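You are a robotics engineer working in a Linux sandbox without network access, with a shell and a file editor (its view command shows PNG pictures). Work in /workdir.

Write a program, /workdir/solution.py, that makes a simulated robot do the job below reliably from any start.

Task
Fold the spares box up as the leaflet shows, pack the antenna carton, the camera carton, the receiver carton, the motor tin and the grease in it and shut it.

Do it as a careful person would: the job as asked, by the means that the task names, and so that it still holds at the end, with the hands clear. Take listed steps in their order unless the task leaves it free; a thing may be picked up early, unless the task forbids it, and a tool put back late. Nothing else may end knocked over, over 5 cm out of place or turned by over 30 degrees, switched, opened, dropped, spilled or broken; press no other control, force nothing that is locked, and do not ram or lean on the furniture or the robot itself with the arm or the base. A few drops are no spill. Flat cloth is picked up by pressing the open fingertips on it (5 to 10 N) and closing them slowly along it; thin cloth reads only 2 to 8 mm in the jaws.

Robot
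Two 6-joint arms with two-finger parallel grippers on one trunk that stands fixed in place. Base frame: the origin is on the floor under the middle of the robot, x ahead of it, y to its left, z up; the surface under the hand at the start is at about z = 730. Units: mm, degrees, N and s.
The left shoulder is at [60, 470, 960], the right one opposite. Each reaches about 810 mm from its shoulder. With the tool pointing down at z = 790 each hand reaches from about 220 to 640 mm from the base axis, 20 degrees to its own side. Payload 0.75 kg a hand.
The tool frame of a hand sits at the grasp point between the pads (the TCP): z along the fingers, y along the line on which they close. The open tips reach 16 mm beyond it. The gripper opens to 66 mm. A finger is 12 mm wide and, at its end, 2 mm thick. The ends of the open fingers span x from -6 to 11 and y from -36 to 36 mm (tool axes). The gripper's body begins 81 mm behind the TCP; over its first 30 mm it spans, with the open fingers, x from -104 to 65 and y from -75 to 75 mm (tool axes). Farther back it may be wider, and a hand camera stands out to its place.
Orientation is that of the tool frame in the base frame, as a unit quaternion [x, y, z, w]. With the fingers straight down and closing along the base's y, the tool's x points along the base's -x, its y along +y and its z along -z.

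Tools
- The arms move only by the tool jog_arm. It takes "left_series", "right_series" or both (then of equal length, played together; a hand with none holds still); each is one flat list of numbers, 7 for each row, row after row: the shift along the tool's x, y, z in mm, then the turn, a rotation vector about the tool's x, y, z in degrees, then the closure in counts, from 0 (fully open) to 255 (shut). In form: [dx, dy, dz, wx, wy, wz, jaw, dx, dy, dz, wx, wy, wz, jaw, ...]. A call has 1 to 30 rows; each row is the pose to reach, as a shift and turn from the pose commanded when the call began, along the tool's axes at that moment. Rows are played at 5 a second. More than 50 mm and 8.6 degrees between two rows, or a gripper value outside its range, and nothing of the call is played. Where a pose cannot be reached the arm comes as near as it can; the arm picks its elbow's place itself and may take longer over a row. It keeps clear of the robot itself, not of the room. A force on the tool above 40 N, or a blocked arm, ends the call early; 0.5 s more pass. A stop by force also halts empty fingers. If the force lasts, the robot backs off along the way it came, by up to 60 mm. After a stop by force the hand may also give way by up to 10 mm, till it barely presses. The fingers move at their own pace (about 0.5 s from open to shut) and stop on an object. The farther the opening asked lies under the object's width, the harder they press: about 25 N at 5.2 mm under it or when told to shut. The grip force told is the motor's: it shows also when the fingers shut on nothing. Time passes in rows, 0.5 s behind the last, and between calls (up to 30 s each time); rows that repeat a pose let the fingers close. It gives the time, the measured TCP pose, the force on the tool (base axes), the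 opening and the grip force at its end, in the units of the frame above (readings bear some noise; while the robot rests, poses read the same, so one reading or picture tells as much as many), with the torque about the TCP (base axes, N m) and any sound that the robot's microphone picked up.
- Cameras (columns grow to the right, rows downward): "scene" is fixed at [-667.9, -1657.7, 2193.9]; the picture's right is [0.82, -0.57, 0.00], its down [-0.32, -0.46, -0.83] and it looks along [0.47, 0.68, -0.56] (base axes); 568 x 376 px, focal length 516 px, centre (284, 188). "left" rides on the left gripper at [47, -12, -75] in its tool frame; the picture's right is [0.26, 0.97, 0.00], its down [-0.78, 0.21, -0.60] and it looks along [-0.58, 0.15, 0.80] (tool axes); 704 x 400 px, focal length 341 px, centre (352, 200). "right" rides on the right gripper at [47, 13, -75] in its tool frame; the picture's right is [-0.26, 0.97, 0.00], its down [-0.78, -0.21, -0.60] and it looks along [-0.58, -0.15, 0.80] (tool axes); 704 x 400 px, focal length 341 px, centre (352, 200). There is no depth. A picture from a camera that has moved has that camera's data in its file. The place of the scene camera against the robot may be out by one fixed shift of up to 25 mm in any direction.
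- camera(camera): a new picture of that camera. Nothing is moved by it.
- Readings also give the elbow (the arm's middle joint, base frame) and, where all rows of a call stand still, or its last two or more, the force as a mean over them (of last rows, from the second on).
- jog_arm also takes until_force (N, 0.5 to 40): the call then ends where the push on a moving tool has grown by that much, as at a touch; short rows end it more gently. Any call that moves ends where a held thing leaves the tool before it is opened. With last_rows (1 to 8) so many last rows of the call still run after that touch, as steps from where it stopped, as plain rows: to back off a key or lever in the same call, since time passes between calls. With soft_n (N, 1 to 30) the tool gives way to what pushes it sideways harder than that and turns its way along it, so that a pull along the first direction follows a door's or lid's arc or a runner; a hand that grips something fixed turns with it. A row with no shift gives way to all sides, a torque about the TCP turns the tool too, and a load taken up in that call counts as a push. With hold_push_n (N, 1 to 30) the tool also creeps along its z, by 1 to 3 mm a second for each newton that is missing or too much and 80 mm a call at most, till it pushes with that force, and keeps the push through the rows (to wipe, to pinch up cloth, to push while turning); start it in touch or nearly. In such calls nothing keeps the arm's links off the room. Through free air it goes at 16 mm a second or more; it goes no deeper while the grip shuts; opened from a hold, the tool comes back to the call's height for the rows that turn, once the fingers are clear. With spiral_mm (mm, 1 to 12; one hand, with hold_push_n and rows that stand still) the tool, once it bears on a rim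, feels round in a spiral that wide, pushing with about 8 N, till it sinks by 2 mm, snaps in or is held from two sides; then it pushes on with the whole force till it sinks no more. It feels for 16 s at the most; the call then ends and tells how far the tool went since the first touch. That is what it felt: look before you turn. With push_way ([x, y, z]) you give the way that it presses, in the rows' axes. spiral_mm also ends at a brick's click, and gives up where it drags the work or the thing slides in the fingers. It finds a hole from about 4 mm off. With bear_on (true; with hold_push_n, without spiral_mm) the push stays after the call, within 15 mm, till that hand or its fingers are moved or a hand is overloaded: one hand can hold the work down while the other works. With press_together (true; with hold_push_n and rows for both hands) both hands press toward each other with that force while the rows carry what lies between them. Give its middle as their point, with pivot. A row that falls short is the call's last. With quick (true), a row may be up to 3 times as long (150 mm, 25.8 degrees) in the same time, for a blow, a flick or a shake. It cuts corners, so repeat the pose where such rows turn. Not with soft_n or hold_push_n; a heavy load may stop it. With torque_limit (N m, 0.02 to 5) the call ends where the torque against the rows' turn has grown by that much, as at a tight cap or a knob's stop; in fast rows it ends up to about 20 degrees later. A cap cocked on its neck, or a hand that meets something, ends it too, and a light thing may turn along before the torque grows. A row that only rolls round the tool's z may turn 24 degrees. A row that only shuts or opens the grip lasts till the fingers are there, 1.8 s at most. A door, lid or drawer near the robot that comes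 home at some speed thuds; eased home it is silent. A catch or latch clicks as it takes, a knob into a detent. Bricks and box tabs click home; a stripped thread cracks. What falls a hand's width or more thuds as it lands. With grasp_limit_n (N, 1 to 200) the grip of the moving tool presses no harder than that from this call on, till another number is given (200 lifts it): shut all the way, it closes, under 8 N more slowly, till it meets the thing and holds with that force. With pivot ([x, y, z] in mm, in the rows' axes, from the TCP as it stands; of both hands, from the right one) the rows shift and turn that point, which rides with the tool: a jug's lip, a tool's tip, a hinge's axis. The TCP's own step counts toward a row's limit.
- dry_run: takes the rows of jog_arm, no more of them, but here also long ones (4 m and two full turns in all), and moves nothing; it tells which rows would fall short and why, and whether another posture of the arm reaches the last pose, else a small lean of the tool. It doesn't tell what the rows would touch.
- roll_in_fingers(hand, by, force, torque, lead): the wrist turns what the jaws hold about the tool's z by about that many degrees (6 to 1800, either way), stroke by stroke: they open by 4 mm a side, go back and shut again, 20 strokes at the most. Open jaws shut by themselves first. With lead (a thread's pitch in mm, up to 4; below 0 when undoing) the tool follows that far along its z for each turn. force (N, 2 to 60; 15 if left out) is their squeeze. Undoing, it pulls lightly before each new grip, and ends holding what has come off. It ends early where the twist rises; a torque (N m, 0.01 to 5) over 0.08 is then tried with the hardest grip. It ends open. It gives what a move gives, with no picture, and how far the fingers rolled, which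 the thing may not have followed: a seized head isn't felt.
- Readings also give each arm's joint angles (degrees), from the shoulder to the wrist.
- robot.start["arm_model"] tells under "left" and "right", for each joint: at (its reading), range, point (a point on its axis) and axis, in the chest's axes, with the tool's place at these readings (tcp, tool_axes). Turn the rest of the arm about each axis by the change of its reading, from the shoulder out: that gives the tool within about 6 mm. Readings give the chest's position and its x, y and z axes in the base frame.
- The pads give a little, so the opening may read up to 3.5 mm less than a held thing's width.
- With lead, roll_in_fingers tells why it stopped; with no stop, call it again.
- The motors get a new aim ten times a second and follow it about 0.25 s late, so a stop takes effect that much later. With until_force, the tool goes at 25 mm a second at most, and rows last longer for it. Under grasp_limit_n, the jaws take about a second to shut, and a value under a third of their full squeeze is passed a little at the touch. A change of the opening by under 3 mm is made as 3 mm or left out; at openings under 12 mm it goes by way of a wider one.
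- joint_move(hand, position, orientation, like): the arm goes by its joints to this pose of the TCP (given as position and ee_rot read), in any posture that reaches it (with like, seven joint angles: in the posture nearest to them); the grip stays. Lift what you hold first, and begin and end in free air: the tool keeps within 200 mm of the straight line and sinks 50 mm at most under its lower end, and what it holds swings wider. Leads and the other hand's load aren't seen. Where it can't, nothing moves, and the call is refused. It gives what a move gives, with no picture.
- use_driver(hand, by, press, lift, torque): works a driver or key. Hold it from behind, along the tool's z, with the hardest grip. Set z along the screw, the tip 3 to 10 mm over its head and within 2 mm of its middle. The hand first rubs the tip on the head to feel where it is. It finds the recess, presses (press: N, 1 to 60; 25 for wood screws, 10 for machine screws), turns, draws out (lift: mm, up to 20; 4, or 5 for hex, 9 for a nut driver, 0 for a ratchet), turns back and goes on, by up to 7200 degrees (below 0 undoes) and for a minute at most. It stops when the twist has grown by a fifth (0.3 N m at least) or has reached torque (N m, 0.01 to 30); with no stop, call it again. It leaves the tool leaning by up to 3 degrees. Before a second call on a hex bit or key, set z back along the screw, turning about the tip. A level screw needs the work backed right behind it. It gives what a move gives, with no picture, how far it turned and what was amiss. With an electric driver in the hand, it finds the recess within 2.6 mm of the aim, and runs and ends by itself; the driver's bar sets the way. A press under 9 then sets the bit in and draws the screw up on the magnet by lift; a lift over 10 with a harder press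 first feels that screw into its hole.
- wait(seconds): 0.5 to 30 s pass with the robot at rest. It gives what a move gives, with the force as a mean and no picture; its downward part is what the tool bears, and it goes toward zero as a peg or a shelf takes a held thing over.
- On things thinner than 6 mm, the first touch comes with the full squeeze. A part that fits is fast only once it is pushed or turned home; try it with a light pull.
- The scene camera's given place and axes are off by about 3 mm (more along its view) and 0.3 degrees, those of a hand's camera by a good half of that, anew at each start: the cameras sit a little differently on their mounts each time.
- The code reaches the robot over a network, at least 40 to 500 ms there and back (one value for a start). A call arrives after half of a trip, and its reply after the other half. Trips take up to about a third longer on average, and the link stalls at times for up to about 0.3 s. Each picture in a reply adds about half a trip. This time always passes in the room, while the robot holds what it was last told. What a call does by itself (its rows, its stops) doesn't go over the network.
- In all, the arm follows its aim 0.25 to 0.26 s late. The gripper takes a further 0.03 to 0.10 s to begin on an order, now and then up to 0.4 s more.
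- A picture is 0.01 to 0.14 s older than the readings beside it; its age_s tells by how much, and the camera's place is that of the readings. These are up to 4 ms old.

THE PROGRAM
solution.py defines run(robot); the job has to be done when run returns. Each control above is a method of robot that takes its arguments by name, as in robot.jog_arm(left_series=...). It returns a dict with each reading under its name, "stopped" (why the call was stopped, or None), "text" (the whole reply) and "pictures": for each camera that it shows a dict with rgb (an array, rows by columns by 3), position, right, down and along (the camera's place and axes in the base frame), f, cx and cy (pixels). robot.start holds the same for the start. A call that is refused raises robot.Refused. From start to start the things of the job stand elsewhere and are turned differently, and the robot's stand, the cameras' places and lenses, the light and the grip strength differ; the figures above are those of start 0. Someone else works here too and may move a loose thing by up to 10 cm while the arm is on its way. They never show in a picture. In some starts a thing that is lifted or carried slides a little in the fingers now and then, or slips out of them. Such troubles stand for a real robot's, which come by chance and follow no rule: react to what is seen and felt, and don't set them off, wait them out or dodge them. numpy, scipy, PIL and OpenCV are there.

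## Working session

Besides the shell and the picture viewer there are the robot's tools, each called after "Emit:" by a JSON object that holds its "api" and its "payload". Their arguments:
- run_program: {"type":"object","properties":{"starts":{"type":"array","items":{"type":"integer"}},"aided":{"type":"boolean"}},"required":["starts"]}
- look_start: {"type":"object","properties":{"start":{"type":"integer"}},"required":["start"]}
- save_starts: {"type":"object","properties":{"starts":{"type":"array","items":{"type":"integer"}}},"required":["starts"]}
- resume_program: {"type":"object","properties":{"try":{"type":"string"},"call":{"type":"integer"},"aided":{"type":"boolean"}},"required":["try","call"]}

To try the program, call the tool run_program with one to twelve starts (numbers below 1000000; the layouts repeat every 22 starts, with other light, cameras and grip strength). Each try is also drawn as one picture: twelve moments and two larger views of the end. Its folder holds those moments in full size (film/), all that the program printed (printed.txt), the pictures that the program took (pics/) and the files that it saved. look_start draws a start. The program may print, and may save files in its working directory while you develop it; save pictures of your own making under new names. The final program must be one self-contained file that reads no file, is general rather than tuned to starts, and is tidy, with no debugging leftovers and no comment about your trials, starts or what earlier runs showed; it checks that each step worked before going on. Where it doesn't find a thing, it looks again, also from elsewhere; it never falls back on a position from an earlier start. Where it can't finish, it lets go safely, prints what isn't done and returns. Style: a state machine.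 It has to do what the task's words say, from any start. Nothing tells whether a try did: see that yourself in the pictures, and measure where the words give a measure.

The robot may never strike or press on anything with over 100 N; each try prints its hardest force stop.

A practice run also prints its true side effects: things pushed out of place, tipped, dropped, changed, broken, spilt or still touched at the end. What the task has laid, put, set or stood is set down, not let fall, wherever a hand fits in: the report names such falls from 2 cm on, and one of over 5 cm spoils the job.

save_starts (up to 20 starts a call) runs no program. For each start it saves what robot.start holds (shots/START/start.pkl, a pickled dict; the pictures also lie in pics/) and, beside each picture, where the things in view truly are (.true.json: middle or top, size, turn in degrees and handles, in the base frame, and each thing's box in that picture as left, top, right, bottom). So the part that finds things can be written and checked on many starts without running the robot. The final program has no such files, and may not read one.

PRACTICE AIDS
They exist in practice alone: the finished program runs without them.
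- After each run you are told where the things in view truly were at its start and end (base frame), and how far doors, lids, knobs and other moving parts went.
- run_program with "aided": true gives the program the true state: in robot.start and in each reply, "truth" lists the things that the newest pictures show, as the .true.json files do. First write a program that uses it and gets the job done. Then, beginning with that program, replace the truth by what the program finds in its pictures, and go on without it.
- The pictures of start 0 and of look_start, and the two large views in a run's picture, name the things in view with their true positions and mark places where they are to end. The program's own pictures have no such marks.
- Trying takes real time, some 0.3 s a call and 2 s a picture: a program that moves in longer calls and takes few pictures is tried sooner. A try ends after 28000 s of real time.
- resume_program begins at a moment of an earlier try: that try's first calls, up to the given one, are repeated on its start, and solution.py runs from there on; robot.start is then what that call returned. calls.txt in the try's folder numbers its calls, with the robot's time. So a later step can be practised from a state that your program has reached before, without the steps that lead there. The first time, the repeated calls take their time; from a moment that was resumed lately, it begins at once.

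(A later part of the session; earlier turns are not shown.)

Emit:
{"api": "run_program", "payload": {"starts": [0,8,19], "aided": true}}

```text
start 0: the program ran to its end; ended at 332 s after 153 calls; force stops 0; side effects: spares box is still touched; picture: runs/054_start0/film.png
truly, at the start (base frame, mm): spares box middle [375.0, 87.0, 731.0], turned -68.0 degrees; antenna carton middle [629.0, -168.0, 740.0], turned -55.0 degrees; spares box inside top [377.0, 87.0, 733.0], turned -68.0 degrees; camera carton middle [567.0, 302.0, 740.0], turned 47.0 degrees; receiver carton middle [573.0, 422.0, 739.0], turned 50.0 degrees; motor tin middle [317.0, -136.0, 741.0], turned 135.0 degrees; grease middle [564.0, -16.0, 740.0], turned 156.0 degrees; spares box left back ear middle [413.0, 219.0, 731.0], turned to 0.0 degrees (shut 90.0, open 0.0); spares box left side middle [335.0, 188.0, 731.0], turned to 0.0 degrees (shut 90.0, open 0.0); spares box left lid wing middle [494.0, 239.0, 731.0], turned to 0.0 degrees (shut 90.0, open 0.0); spares box left front ear middle [255.0, 156.0, 731.0], turned to -0.0 degrees (shut 90.0, open 0.0); spares box back wall middle [454.0, 118.0, 731.0], turned to -0.0 degrees (shut 90.0, open 0.0); spares box lid middle [527.0, 147.0, 731.0], turned to -0.0 degrees (shut 90.0, open 0.0); spares box front wall middle [297.0, 56.0, 731.0], turned to -0.0 degrees (shut 90.0, open 0.0); spares box lid flap middle [597.0, 174.0, 731.0], turned to 0.0 degrees (shut 90.0, open 0.0); spares box wall top middle [273.0, 46.0, 731.0], turned to -0.0 degrees (shut 90.0, open 0.0)
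truly, at the end (base frame, mm): spares box middle [318.0, -2.0, 731.0], turned -90.0 degrees; antenna carton middle [503.0, -448.0, 740.0], turned -54.0 degrees; spares box inside top [320.0, -2.0, 733.0], turned -90.0 degrees; camera carton middle [567.0, 302.0, 740.0], turned 47.0 degrees; motor tin middle [508.0, -338.0, 741.0], turned 135.0 degrees; grease middle [334.0, -467.0, 740.0], turned 157.0 degrees; spares box right side middle [319.0, -91.0, 754.0], turned to 83.8 degrees (shut 90.0, open 0.0); spares box back wall middle [403.0, -2.0, 732.0], turned to 0.2 degrees (shut 90.0, open 0.0); spares box front wall middle [234.0, -2.0, 732.0], turned to 0.1 degrees (shut 90.0, open 0.0); spares box right back ear middle [397.0, -106.0, 752.0], turned to -37.6 degrees (shut 90.0, open 0.0); spares box right front ear middle [238.0, -109.0, 752.0], turned to -37.5 degrees (shut 90.0, open 0.0); spares box wall top middle [208.0, -3.0, 732.0], turned to -0.0 degrees (shut 90.0, open 0.0); spares box left side middle [318.0, 87.0, 754.0], turned to 84.1 degrees (shut 90.0, open 0.0); spares box inner wall middle [183.0, -3.0, 732.0], turned to -0.0 degrees (shut 90.0, open 0.0); spares box left back ear middle [396.0, 103.0, 752.0], turned to -37.8 degrees (shut 90.0, open 0.0); spares box left front ear middle [237.0, 104.0, 752.0], turned to -37.7 degrees (shut 90.0, open 0.0)
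truly, parts that move: spares box left back ear turns from 90 (shut) to 0 (open) degrees: 0 at the start, -78.8 to 0.7 on the way, -37.8 at the end; spares box left side turns from 90 (shut) to 0 (open) degrees: 0 at the start, -0.1 to 161.2 on the way, 84.1 at the end; spares box left lid wing turns from 90 (shut) to 0 (open) degrees: 0 at the start, 0 to 0 on the way, 0 at the end; spares box left front ear turns from 90 (shut) to 0 (open) degrees: -0 at the start, -78.8 to 0.2 on the way, -37.7 at the end; spares box back wall turns from 90 (shut) to 0 (open) degrees: -0 at the start, -0 to 0.2 on the way, 0.2 at the end; spares box lid turns from 90 (shut) to 0 (open) degrees: -0 at the start, -0 to -0 on the way, 0 at the end; spares box front wall turns from 90 (shut) to 0 (open) degrees: -0 at the start, -0 to 0.1 on the way, 0.1 at the end; spares box lid flap turns from 90 (shut) to 0 (open) degrees: 0 at the start, 0 to 0 on the way, 0 at the end
EARS t=332 CAL1 CLE4 SID3

start 8: the program ran to its end; ended at 417 s after 186 calls; force stops 0; side effects: spares box is still touched; picture: runs/054_start8/film.png
truly, at the start (base frame, mm): spares box middle [304.0, 112.0, 731.0], turned -109.0 degrees; antenna carton middle [350.0, -247.0, 740.0], turned 80.0 degrees; spares box inside top [306.0, 112.0, 733.0], turned -109.0 degrees; camera carton middle [339.0, 300.0, 740.0], turned -122.0 degrees; receiver carton middle [470.0, 269.0, 739.0], turned -137.0 degrees; motor tin middle [405.0, -130.0, 741.0], turned -40.0 degrees; grease middle [418.0, -203.0, 740.0], turned -121.0 degrees; spares box right back ear middle [347.0, -18.0, 731.0], turned to 0.0 degrees (shut 90.0, open 0.0); spares box right lid wing middle [428.0, -36.0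, 731.0], turned to 0.0 degrees (shut 90.0, open 0.0); spares box right side middle [268.0, 9.0, 731.0], turned to 0.0 degrees (shut 90.0, open 0.0); spares box left side middle [340.0, 215.0, 731.0], turned to 0.0 degrees (shut 90.0, open 0.0); spares box left back ear middle [419.0, 187.0, 731.0], turned to 0.0 degrees (shut 90.0, open 0.0); spares box left front ear middle [259.0, 244.0, 731.0], turned to -0.0 degrees (shut 90.0, open 0.0); spares box back wall middle [383.0, 84.0, 731.0], turned to -0.0 degrees (shut 90.0, open 0.0); spares box front wall middle [225.0, 140.0, 731.0], turned to -0.0 degrees (shut 90.0, open 0.0); spares box left lid wing middle [493.0, 150.0, 731.0], turned to 0.0 degrees (shut 90.0, open 0.0)
truly, at the end (base frame, mm): spares box middle [317.0, 8.0, 731.0], turned -93.0 degrees; antenna carton middle [416.0, -401.0, 740.0], turned 81.0 degrees; spares box inside top [319.0, 8.0, 733.0], turned -93.0 degrees; camera carton middle [438.0, 448.0, 740.0], turned -120.0 degrees; receiver carton middle [401.0, 373.0, 739.0], turned -140.0 degrees; motor tin middle [413.0, -148.0, 741.0], turned -39.0 degrees; grease middle [424.0, -299.0, 740.0], turned -121.0 degrees; spares box right side middle [313.0, -80.0, 754.0], turned to 86.2 degrees (shut 90.0, open 0.0); spares box back wall middle [402.0, 4.0, 732.0], turned to 0.2 degrees (shut 90.0, open 0.0); spares box front wall middle [233.0, 12.0, 732.0], turned to 0.0 degrees (shut 90.0, open 0.0); spares box right back ear middle [390.0, -100.0, 753.0], turned to -38.6 degrees (shut 90.0, open 0.0); spares box right front ear middle [231.0, -93.0, 753.0], turned to -38.6 degrees (shut 90.0, open 0.0); spares box wall top middle [207.0, 14.0, 732.0], turned to -0.0 degrees (shut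 90.0, open 0.0); spares box left side middle [322.0, 96.0, 754.0], turned to 86.1 degrees (shut 90.0, open 0.0); spares box inner wall middle [182.0, 15.0, 732.0], turned to -0.0 degrees (shut 90.0, open 0.0); spares box left back ear middle [401.0, 108.0, 753.0], turned to -38.9 degrees (shut 90.0, open 0.0)
truly, parts that move: spares box right back ear turns from 90 (shut) to 0 (open) degrees: 0 at the start, -78.9 to 0.5 on the way, -38.6 at the end; spares box right lid wing turns from 90 (shut) to 0 (open) degrees: 0 at the start, 0 to 0 on the way, 0 at the end; spares box right side turns from 90 (shut) to 0 (open) degrees: 0 at the start, -0.1 to 161.3 on the way, 86.2 at the end; spares box left side turns from 90 (shut) to 0 (open) degrees: 0 at the start, -0.1 to 161.6 on the way, 86.1 at the end; spares box left back ear turns from 90 (shut) to 0 (open) degrees: 0 at the start, -78.8 to 1.4 on the way, -38.9 at the end; spares box left front ear turns from 90 (shut) to 0 (open) degrees: -0 at the start, -78.8 to 0.3 on the way, -38.8 at the end; spares box back wall turns from 90 (shut) to 0 (open) degrees: -0 at the start, -0 to 0.2 on the way, 0.2 at the end; spares box front wall turns from 90 (shut) to 0 (open) degrees: -0 at the start, -0 to 0.1 on the way, 0 at the end
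#81 Trouble while trying to make room for folding: the receiver carton is not well in the fingers
EARS t=416 CAL1 CLE6 SID4

start 19: the program ran to its end; ended at 429 s after 179 calls; force stops 1, the hardest at 40 N; side effects: spares box is still touched; picture: runs/054_start19/film.png
truly, at the start (base frame, mm): spares box middle [326.0, 54.0, 731.0], turned -91.0 degrees; antenna carton middle [598.0, -90.0, 740.0], turned -66.0 degrees; spares box inside top [328.0, 54.0, 733.0], turned -91.0 degrees; camera carton middle [560.0, 242.0, 740.0], turned 8.0 degrees; receiver carton middle [599.0, 350.0, 739.0], turned -111.0 degrees; motor tin middle [402.0, -124.0, 741.0], turned 3.0 degrees; grease middle [403.0, -221.0, 740.0], turned 28.0 degrees; spares box right side middle [323.0, -55.0, 731.0], turned to 0.0 degrees (shut 90.0, open 0.0); spares box right back ear middle [407.0, -57.0, 731.0], turned to 0.0 degrees (shut 90.0, open 0.0); spares box right front ear middle [237.0, -53.0, 731.0], turned to -0.0 degrees (shut 90.0, open 0.0); spares box left side middle [329.0, 163.0, 731.0], turned to 0.0 degrees (shut 90.0, open 0.0); spares box left front ear middle [242.0, 165.0, 731.0], turned to -0.0 degrees (shut 90.0, open 0.0); spares box left back ear middle [412.0, 161.0, 731.0], turned to 0.0 degrees (shut 90.0, open 0.0); spares box right lid wing middle [490.0, -48.0, 731.0], turned to 0.0 degrees (shut 90.0, open 0.0); spares box front wall middle [242.0, 56.0, 731.0], turned to -0.0 degrees (shut 90.0, open 0.0); spares box back wall middle [410.0, 52.0, 731.0], turned to -0.0 degrees (shut 90.0, open 0.0)
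truly, at the end (base frame, mm): spares box middle [319.0, 0.0, 731.0], turned -91.0 degrees; spares box inside top [321.0, 0.0, 733.0], turned -91.0 degrees; camera carton middle [560.0, 242.0, 740.0], turned 8.0 degrees; receiver carton middle [599.0, 350.0, 739.0], turned -111.0 degrees; motor tin middle [400.0, -154.0, 741.0], turned 8.0 degrees; grease middle [475.0, -284.0, 740.0], turned 29.0 degrees; spares box right side middle [318.0, -88.0, 754.0], turned to 85.0 degrees (shut 90.0, open 0.0); spares box back wall middle [404.0, -1.0, 732.0], turned to 0.2 degrees (shut 90.0, open 0.0); spares box front wall middle [235.0, 2.0, 732.0], turned to 0.0 degrees (shut 90.0, open 0.0); spares box right back ear middle [396.0, -105.0, 752.0], turned to -38.4 degrees (shut 90.0, open 0.0); spares box right front ear middle [237.0, -104.0, 752.0], turned to -38.3 degrees (shut 90.0, open 0.0); spares box wall top middle [209.0, 2.0, 732.0], turned to -0.0 degrees (shut 90.0, open 0.0); spares box left side middle [321.0, 89.0, 754.0], turned to 85.2 degrees (shut 90.0, open 0.0); spares box inner wall middle [184.0, 3.0, 732.0], turned to -0.0 degrees (shut 90.0, open 0.0); spares box left back ear middle [400.0, 103.0, 752.0], turned to -38.4 degrees (shut 90.0, open 0.0); spares box lid middle [483.0, -3.0, 732.0], turned to -0.0 degrees (shut 90.0, open 0.0)
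truly, parts that move: spares box right side turns from 90 (shut) to 0 (open) degrees: 0 at the start, -0.1 to 161.3 on the way, 85 at the end; spares box right back ear turns from 90 (shut) to 0 (open) degrees: 0 at the start, -78.9 to 0.2 on the way, -38.4 at the end; spares box right front ear turns from 90 (shut) to 0 (open) degrees: -0 at the start, -78.9 to 0.2 on the way, -38.3 at the end; spares box left side turns from 90 (shut) to 0 (open) degrees: 0 at the start, -0.1 to 161.1 on the way, 85.2 at the end; spares box left front ear turns from 90 (shut) to 0 (open) degrees: -0 at the start, -78.9 to 0.3 on the way, -38.3 at the end; spares box left back ear turns from 90 (shut) to 0 (open) degrees: 0 at the start, -78.8 to 0.4 on the way, -38.4 at the end; spares box right lid wing turns from 90 (shut) to 0 (open) degrees: 0 at the start, 0 to 0 on the way, 0 at the end; spares box front wall turns from 90 (shut) to 0 (open) degrees: -0 at the start, -0 to 0.1 on the way, 0 at the end
#53 Trouble while trying to make room for folding: the antenna carton is not well in the fingers
#61 Trouble while trying to make room for folding: the antenna carton is not well in the fingers
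#69 Trouble while trying to make room for folding: the antenna carton is not well in the fingers
#159 Trouble while trying to fold the sides up: stopped in row 3 (left hand): the force on the tool passed its limit at 40 N (the readings are from after t
EARS t=429 CAL1 CLE6 SID4
```

```bash
cd /workdir; cut -c1-190 runs/054_start19/trace.txt | grep -v 'calibrate/look\|calibrate/rest' | head -150
```

```text
== CALIBRATE 0 at call 0
#1 2s swing |L e=[5.8 160.5 -55.3] F=[6 -3 1] g=65.9
#2 3s swing |R e=[-8.6 -203.3 -31.8] F=[6 4 1] g=65.9
#3 5s find/rest/go |R e=[0.0 -1.0 -0.2] F=[1 0 3] g=65.9
#4 9s calibrate/find/look |L e=[-2.8 -0.5 -1.4] F=[-8 10 -4] g=65.9
  #7 calib left misfit=0 info=47 0.0s err=[1.9 3.9 2.5]
  #9 calib left misfit=1 info=14 0.0s err=[4.2 -1.0 -0.3]
  #11 calib left misfit=1 info=54 0.0s err=[4.3 -2.6 -0.4]
  #13 calib left misfit=1 info=32 0.0s err=[4.3 -3.0 -0.3]
  #15 calib left misfit=2 info=72 0.1s err=[3.3 -3.6 -0.4]
  #17 calib left misfit=2 info=13 0.1s err=[3.3 -3.3 -0.4]
  #20 calib left misfit=8 info=24 0.1s err=[3.7 -2.3 -0.4]
  #23 calib right misfit=8 info=48 0.1s err=[3.0 -2.6 -0.4]
  #25 calib right misfit=8 info=12 0.1s err=[1.9 -3.9 -0.6]
  #27 calib right misfit=8 info=54 0.1s err=[1.5 -2.7 -0.6]
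  #29 calib right misfit=8 info=32 0.1s err=[2.2 -1.7 -0.6]
  #31 calib right misfit=8 info=93 0.1s err=[2.5 -1.3 -0.5]
  #33 calib right misfit=8 info=14 0.1s err=[2.8 -1.0 -0.5]
  #36 calib right misfit=8 info=26 0.2s err=[2.7 -0.8 -0.5]
== CLEAR 0 at call 36
#37 118s survey/look |R e=[0.8 -2.2 -1.4] F=[5 8 1] g=65.9
#38 118s survey/look |R e=[0.7 -2.3 -1.2] F=[6 6 0] g=65.9
#40 122s survey/look |R e=[0.7 -0.4 0.3] F=[8 4 2] g=65.9
#42 124s survey/rest/go |R e=[0.0 -0.6 2.2] F=[6 2 0] g=65.9
#43 128s survey/look |L e=[-1.0 -1.2 -0.6] F=[-7 7 -1] g=65.9
#45 131s survey/look |L e=[-0.1 0.7 1.2] F=[6 -4 0] g=65.9
  #46 grease [404 -225 730] err=[1.3 -3.9] 0
  #46 antenna carton [601 -92 730] err=[3.4 -2.3] 1
  #46 motor tin [360 -340 730] err=[-42.0 -216.2] 0
  #46 camera carton [564 242 730] err=[3.7 0.0] 1
  #46 camera carton [563 240 730] err=[2.8 -1.7] 1
  #46 receiver carton [603 350 730] err=[3.7 0.3] -1
  #46 motor tin [351 619 730] err=[-51.1 743.3] 0
#47 135s take/rest/go |L e=[-1.1 -1.2 -0.2] F=[7 -2 0] g=65.9
#48 139s move/take/go |R e=[-2.9 2.2 -2.8] F=[1 -0 2] g=65.9
  #49 antenna carton [602 -92 730] err=[4.1 -1.9] 2
#50 142s move/take/go |R e=[-0.4 0.6 -4.7] F=[-8 -6 2] g=40.0
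#51 143s move/take/go |R e=[-2.1 -1.4 -6.3] F=[13 9 -4] g=40.0
#52 144s move/take/go |R e=[1.1 1.5 0.3] F=[14 10 -4] g=40.0
#53 146s park/move/take |R e=[2.1 1.9 8.2] F=[-13 -10 2] g=40.0
PRINT Trouble while trying to make room for folding: the antenna carton is not well in the fingers
#54 148s let_go |R e=[-2.5 0.5 0.0] F=[12 9 -4] g=40.0
#55 153s let_go/rest/go |R e=[-1.9 0.6 3.7] F=[7 3 1] g=40.0
== CLEAR 1 at call 55
#56 157s move/take/go |R e=[-1.8 1.1 0.3] F=[2 1 3] g=64.0
  #57 antenna carton [601 -92 730] err=[3.5 -2.1] 1
#58 160s move/take/go |R e=[2.0 -1.8 -1.2] F=[2 0 2] g=39.8
#59 161s move/take/go |R e=[-4.8 3.3 -4.3] F=[4 2 -4] g=39.8
#60 162s move/take/go |R e=[1.1 0.2 -0.1] F=[5 4 -3] g=39.8
#61 164s park/move/take |R e=[3.2 0.8 9.7] F=[-3 -1 2] g=39.8
PRINT Trouble while trying to make room for folding: the antenna carton is not well in the fingers
#62 166s let_go |R e=[-2.5 -3.7 -2.9] F=[14 10 -3] g=39.8
#63 170s let_go/rest/go |R e=[-1.0 -2.0 1.8] F=[6 2 1] g=39.8
== CLEAR 2 at call 63
#64 175s move/take/go |R e=[-3.4 0.2 -0.1] F=[2 1 2] g=63.8
  #65 antenna carton [601 -92 730] err=[3.3 -2.0] 1
#66 178s move/take/go |R e=[0.7 -1.9 -3.2] F=[-3 -2 2] g=39.8
#67 179s move/take/go |R e=[-0.7 1.8 2.7] F=[-4 -3 -3] g=39.8
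#68 180s move/take/go |R e=[-3.1 0.4 -7.3] F=[1 2 -4] g=39.8
#69 182s park/move/take |R e=[4.0 3.2 8.2] F=[2 2 2] g=39.8
PRINT Trouble while trying to make room for folding: the antenna carton is not well in the fingers
#70 184s let_go |R e=[0.6 0.1 -1.9] F=[15 11 -4] g=39.8 antenna=[601 -88 740]@-65
#71 188s let_go/rest/go |R e=[3.6 0.4 5.0] F=[7 3 1] g=39.8
== CLEAR 3 at call 71
#72 193s move/take/go |R e=[-2.6 0.0 -2.7] F=[-0 -0 3] g=65.9
  #73 antenna carton [605 -90 730] err=[3.6 -2.3] 0
#74 196s move/take/go |R e=[1.4 -1.7 1.8] F=[3 1 2] g=40.5
#75 197s move/take/go |R e=[-2.2 2.6 -2.5] F=[4 1 3] g=40.5
#76 198s move/take/go |R e=[-1.5 -0.3 -5.0] F=[3 2 -3] g=40.5
#77 199s park/move/take |R e=[0.7 0.9 2.5] F=[-8 -5 2] g=40.5
#78 201s park/move/take |R e=[2.0 2.2 3.6] F=[-7 -4 4] g=25.2 antenna=[604 -86 740]@-64/1
#79 203s park/move |R e=[-0.5 -0.8 -4.1] F=[7 4 -5] g=24.4 antenna=[601 -89 770]@-64/5
#80 207s park/move |R e=[-2.1 -1.2 -2.5] F=[8 0 -6] g=24.4 antenna=[535 -382 774]@-64/5
#81 208s park/move |R e=[1.3 -0.9 2.4] F=[-7 -0 2] g=24.4 antenna=[539 -381 764]@-64/6
#82 210s park/move |R e=[2.4 -0.7 4.8] F=[-10 -1 12] g=24.2 antenna=[540 -381 741]@-64/6
#83 213s park/move |R e=[-1.0 -1.0 -1.1] F=[-0 0 -5] g=30.2 antenna=[540 -381 740]@-64
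#84 216s move/locate/look |R e=[1.0 0.2 0.9] F=[-11 -3 -1] g=65.9
  #85 antenna carton [542 -385 730] err=[1.5 -3.8] 0
== CLEAR 4 at call 85
#86 220s move/take/go |R e=[-1.3 -2.4 -0.5] F=[2 0 3] g=65.9
  #87 grease [403 -224 730] err=[0.1 -3.0] 0
#88 224s move/take/go |R e=[1.5 1.2 0.9] F=[2 1 2] g=52.2
#89 225s move/take/go |R e=[-1.2 -0.6 -1.1] F=[-0 0 2] g=52.2
#90 226s move/take/go |R e=[-0.2 -1.1 -1.1] F=[7 5 -4] g=52.2
#91 227s park/move/take |R e=[-1.5 -0.6 -0.9] F=[0 1 3] g=52.2
#92 229s park/move/take |R e=[-1.6 -0.9 -1.3] F=[-1 -0 5] g=35.0
#93 231s park/move |R e=[-1.1 -0.6 -1.8] F=[-0 -1 -4] g=35.0 grease=[403 -222 779]@28
#94 233s park/move |R e=[-0.0 -1.9 -0.5] F=[-8 -3 0] g=35.0 grease=[475 -286 780]@28
#95 234s park/move |R e=[-0.8 0.5 -0.6] F=[2 0 2] g=35.0 grease=[475 -284 766]@29
#96 235s park/move |R e=[-1.2 0.3 0.1] F=[1 0 3] g=35.0 grease=[474 -284 741]@29
#97 238s park/move |R e=[-0.7 0.9 -0.9] F=[-0 -0 -5] g=42.0
#98 241s move/locate/look |R e=[0.3 1.0 1.6] F=[-10 -4 -1] g=65.9
  #99 grease [476 -287 730] err=[1.3 -3.2] 0
== CLEAR 5 at call 99
#100 244s rest/go |R e=[0.5 1.0 -0.3] F=[7 4 0] g=65.9
== SIDES 0 at call 100
#101 248s inspect/look |L e=[1.8 2.2 -1.6] F=[-6 9 -2] g=65.9
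  #102 fit n=214 share=0.99 0.0s err=[2.5 -0.6 -0.5]
#103 252s let_go/rest/go |L e=[1.0 0.9 1.2] F=[6 -2 0] g=65.9
#104 255s bring/drag/go |L e=[-2.1 -0.4 -2.5] F=[2 -1 3] g=0.0
#105 258s bring/drag/go |R e=[-2.3 -0.9 -0.8] F=[1 1 2] g=0.0
#106 260s prepare/bring/drag |L e=[-2.1 0.1 1.0] F=[-8 10 26] g=0.0 |R e=[-3.1 -2.2 0.2] F=[-8 -13 21] g=0.0
#107 263s prepare/bring/drag |L e=[9.9 5.2 1.5] F=[-2 9 18] g=0.0 |R e=[0.6 0.3 0.3] F=[5 7 4] g=0.0 box=[322 7 731]@-2 motor=[401 -147 741]@7
#108 265s prepare/bring/drag |L e=[1.0 -0.7 -0.8] F=[-0 -1 -5] g=0.0 |R e=[0.1 -0.7 -0.4] F=[-1 -0 -5] g=0.0
#109 268s bring/rest/go |L e=[0.6 0.4 0.5] F=[5 -4 -2] g=0.0
#110 270s bring/inspect/look |R e=[-1.4 2.1 0.5] F=[-5 -10 -1] g=65.9
  #111 fit n=172 share=0.94 0.0s err=[1.7 -0.2 0.1]
#112 274s let_go/rest/go |R e=[-3.4 -1.8 0.8] F=[6 3 0] g=65.9
#113 278s bring/drag/go |L e=[-0.1 1.0 0.2] F=[1 -1 3] g=0.0
#114 281s bring/drag/go |R e=[0.8 -0.3 -0.9] F=[1 2 2] g=0.0
#115 283s prepare/bring/drag |L e=[-0.4 0.4 1.1] F=[-9 12 23] g=0.0 |R e=[2.2 -0.9 -0.0] F=[-0 -1 19] g=0.0 box=[323 5 731]@-2 motor=[401 -149 741]@7
#116 286s prepare/bring/drag |L e=[5.5 1.2 1.4] F=[4 -2 4] g=0.0 |R e=[3.1 -0.5 0.3] F=[4 7 5] g=0.0 box=[317 0 731]@-1 motor=[400 -154 741]@8
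#117 288s prepare/bring/drag |L e=[2.0 -2.8 -0.7] F=[0 -1 -5] g=0.0 |R e=[2.7 -2.5 -2.7] F=[-1 -0 -5] g=0.0
#118 291s bring/rest/go |L e=[0.2 -1.5 0.3] F=[5 -3 -2] g=0.0
#119 293s bring/inspect/look |R e=[3.9 -0.7 -0.4] F=[-5 -10 -2] g=65.9
  #120 fit n=186 share=0.97 0.0s err=[1.6 -0.9 -0.2]
#121 298s let_go/rest/go |R e=[-0.4 -0.4 -1.4] F=[6 3 0] g=65.9
#122 301s prepare/go/go |L e=[-0.2 -1.6 0.1] F=[-3 4 3] g=0.0
#123 302s prepare/go/go |L e=[-0.9 1.1 -2.3] F=[4 -6 -4] g=0.0
#124 303s prepare/go/go |L e=[0.5 0.0 -1.2] F=[-0 -1 -5] g=0.0
#125 305s side/prepare |L e=[2.8 -0.4 1.5] F=[-4 6 24] g=0.0
#126 308s prepare/inspect/look |R e=[-2.9 0.8 -1.1] F=[-5 -10 -2] g=65.9
  #127 fit n=161 share=0.96 0.0s err=[1.4 -1.0 -0.2]
#128 312s pry/go/go |R e=[3.9 -1.4 -0.4] F=[1 2 3] g=65.9
#129 313s pry/go/go |R e=[-0.8 0.6 -1.8] F=[6 6 -5] g=65.9
#130 314s pry/go/go |R e=[0.0 0.0 -0.4] F=[6 7 -5] g=65.9
#131 315s side/pry |R e=[-1.0 -1.4 3.6] F=[-8 -9 13] g=65.9
#132 317s side/pry/push_on |L e=[3.0 -0.7 1.6] F=[-4 16 26] g=0.0 |R e=[-0.3 0.4 0.5] F=[-5 -21 3] g=66.1
#133 320s side/pry/push_on |L e=[3.1 -0.8 1.6] F=[-5 14 24] g=0.0 |R e=[-0.1 4.1 4.9] F=[3 -3 4] g=65.9 RS=54
#134 322s side/pry/push_on |L e=[3.1 -0.8 1.4] F=[-2 6 26] g=0.0 |R e=[0.9 0.8 1.4] F=[5 6 -4] g=65.9 RS=23
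#135 324s sweep/go/go |R e=[2.0 -0.4 2.4] F=[-3 -3 4] g=65.9
#136 325s sweep/go/go |R e=[-0.0 0.2 -0.5] F=[1 0 1] g=65.9
#137 332s side/sweep |R e=[0.5 0.4 14.0] F=[-10 -16 26] g=14.1 RS=150 RBE=-36 RFE=-37
#138 333s side/sweep |R e=[0.9 3.7 7.0] F=[-7 -12 23] g=13.9 RS=161 RBE=-79 RFE=-79
#139 338s side/sweep |R e=[1.0 -0.6 -1.3] F=[0 -1 -5] g=65.9 RS=85 RBE=-38 RFE=-38
== SIDES 1 at call 139
#140 341s inspect/look |R e=[0.4 -1.8 0.6] F=[-6 -10 -2] g=65.9
  #141 fit n=223 share=0.92 0.2s err=[2.4 -0.6 -0.2] RS:84/85 RFE:-38/-38 RBE:-40/-38
#142 345s let_go/rest/go |R e=[0.6 1.2 0.7] F=[7 3 1] g=65.9
#143 346s prepare/let_go/rest |L e=[0.9 1.8 -1.4] F=[4 -5 -6] g=0.0
#144 350s let_go/rest/go |L e=[-0.4 1.3 0.2] F=[5 -4 -1] g=0.0
#145 353s prepare/go/go |R e=[1.6 -1.2 -2.3] F=[-3 -4 3] g=0.0
#146 354s prepare/go/go |R e=[0.9 -2.5 -2.9] F=[6 5 -5] g=0.0
#147 356s prepare/go/go |R e=[0.8 -0.4 1.2] F=[-1 -0 -5] g=0.0
#148 358s side/prepare |R e=[1.9 1.3 0.4] F=[-4 -7 23] g=0.0
#149 361s prepare/inspect/look |L e=[-0.7 0.2 3.0] F=[-5 8 -2] g=65.9
  #150 fit n=191 share=0.97 0.0s err=[3.4 -2.1 -0.1]
#151 365s pry/go/go |L e=[0.2 0.8 0.3] F=[0 -0 3] g=65.9 box=[319 0 731]@-1
#152 366s side/pry |L e=[1.2 0.5 4.8] F=[-8 9 18] g=65.9
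#153 368s side/pry/push_on |L e=[1.6 0.0 0.4] F=[-2 18 10] g=66.1 |R e=[2.1 1.4 0.3] F=[-2 -15 23] g=0.0
```

```bash
cd /workdir && ls && wc -l src/*.py
```

```text
build.sh
dev
dryall.sh
pics
runs
shots
solution.py
src
start0
  406 src/1_geo.py
  382 src/2_vis.py
  450 src/3_box.py
  373 src/4_job.py
 1611 total
```

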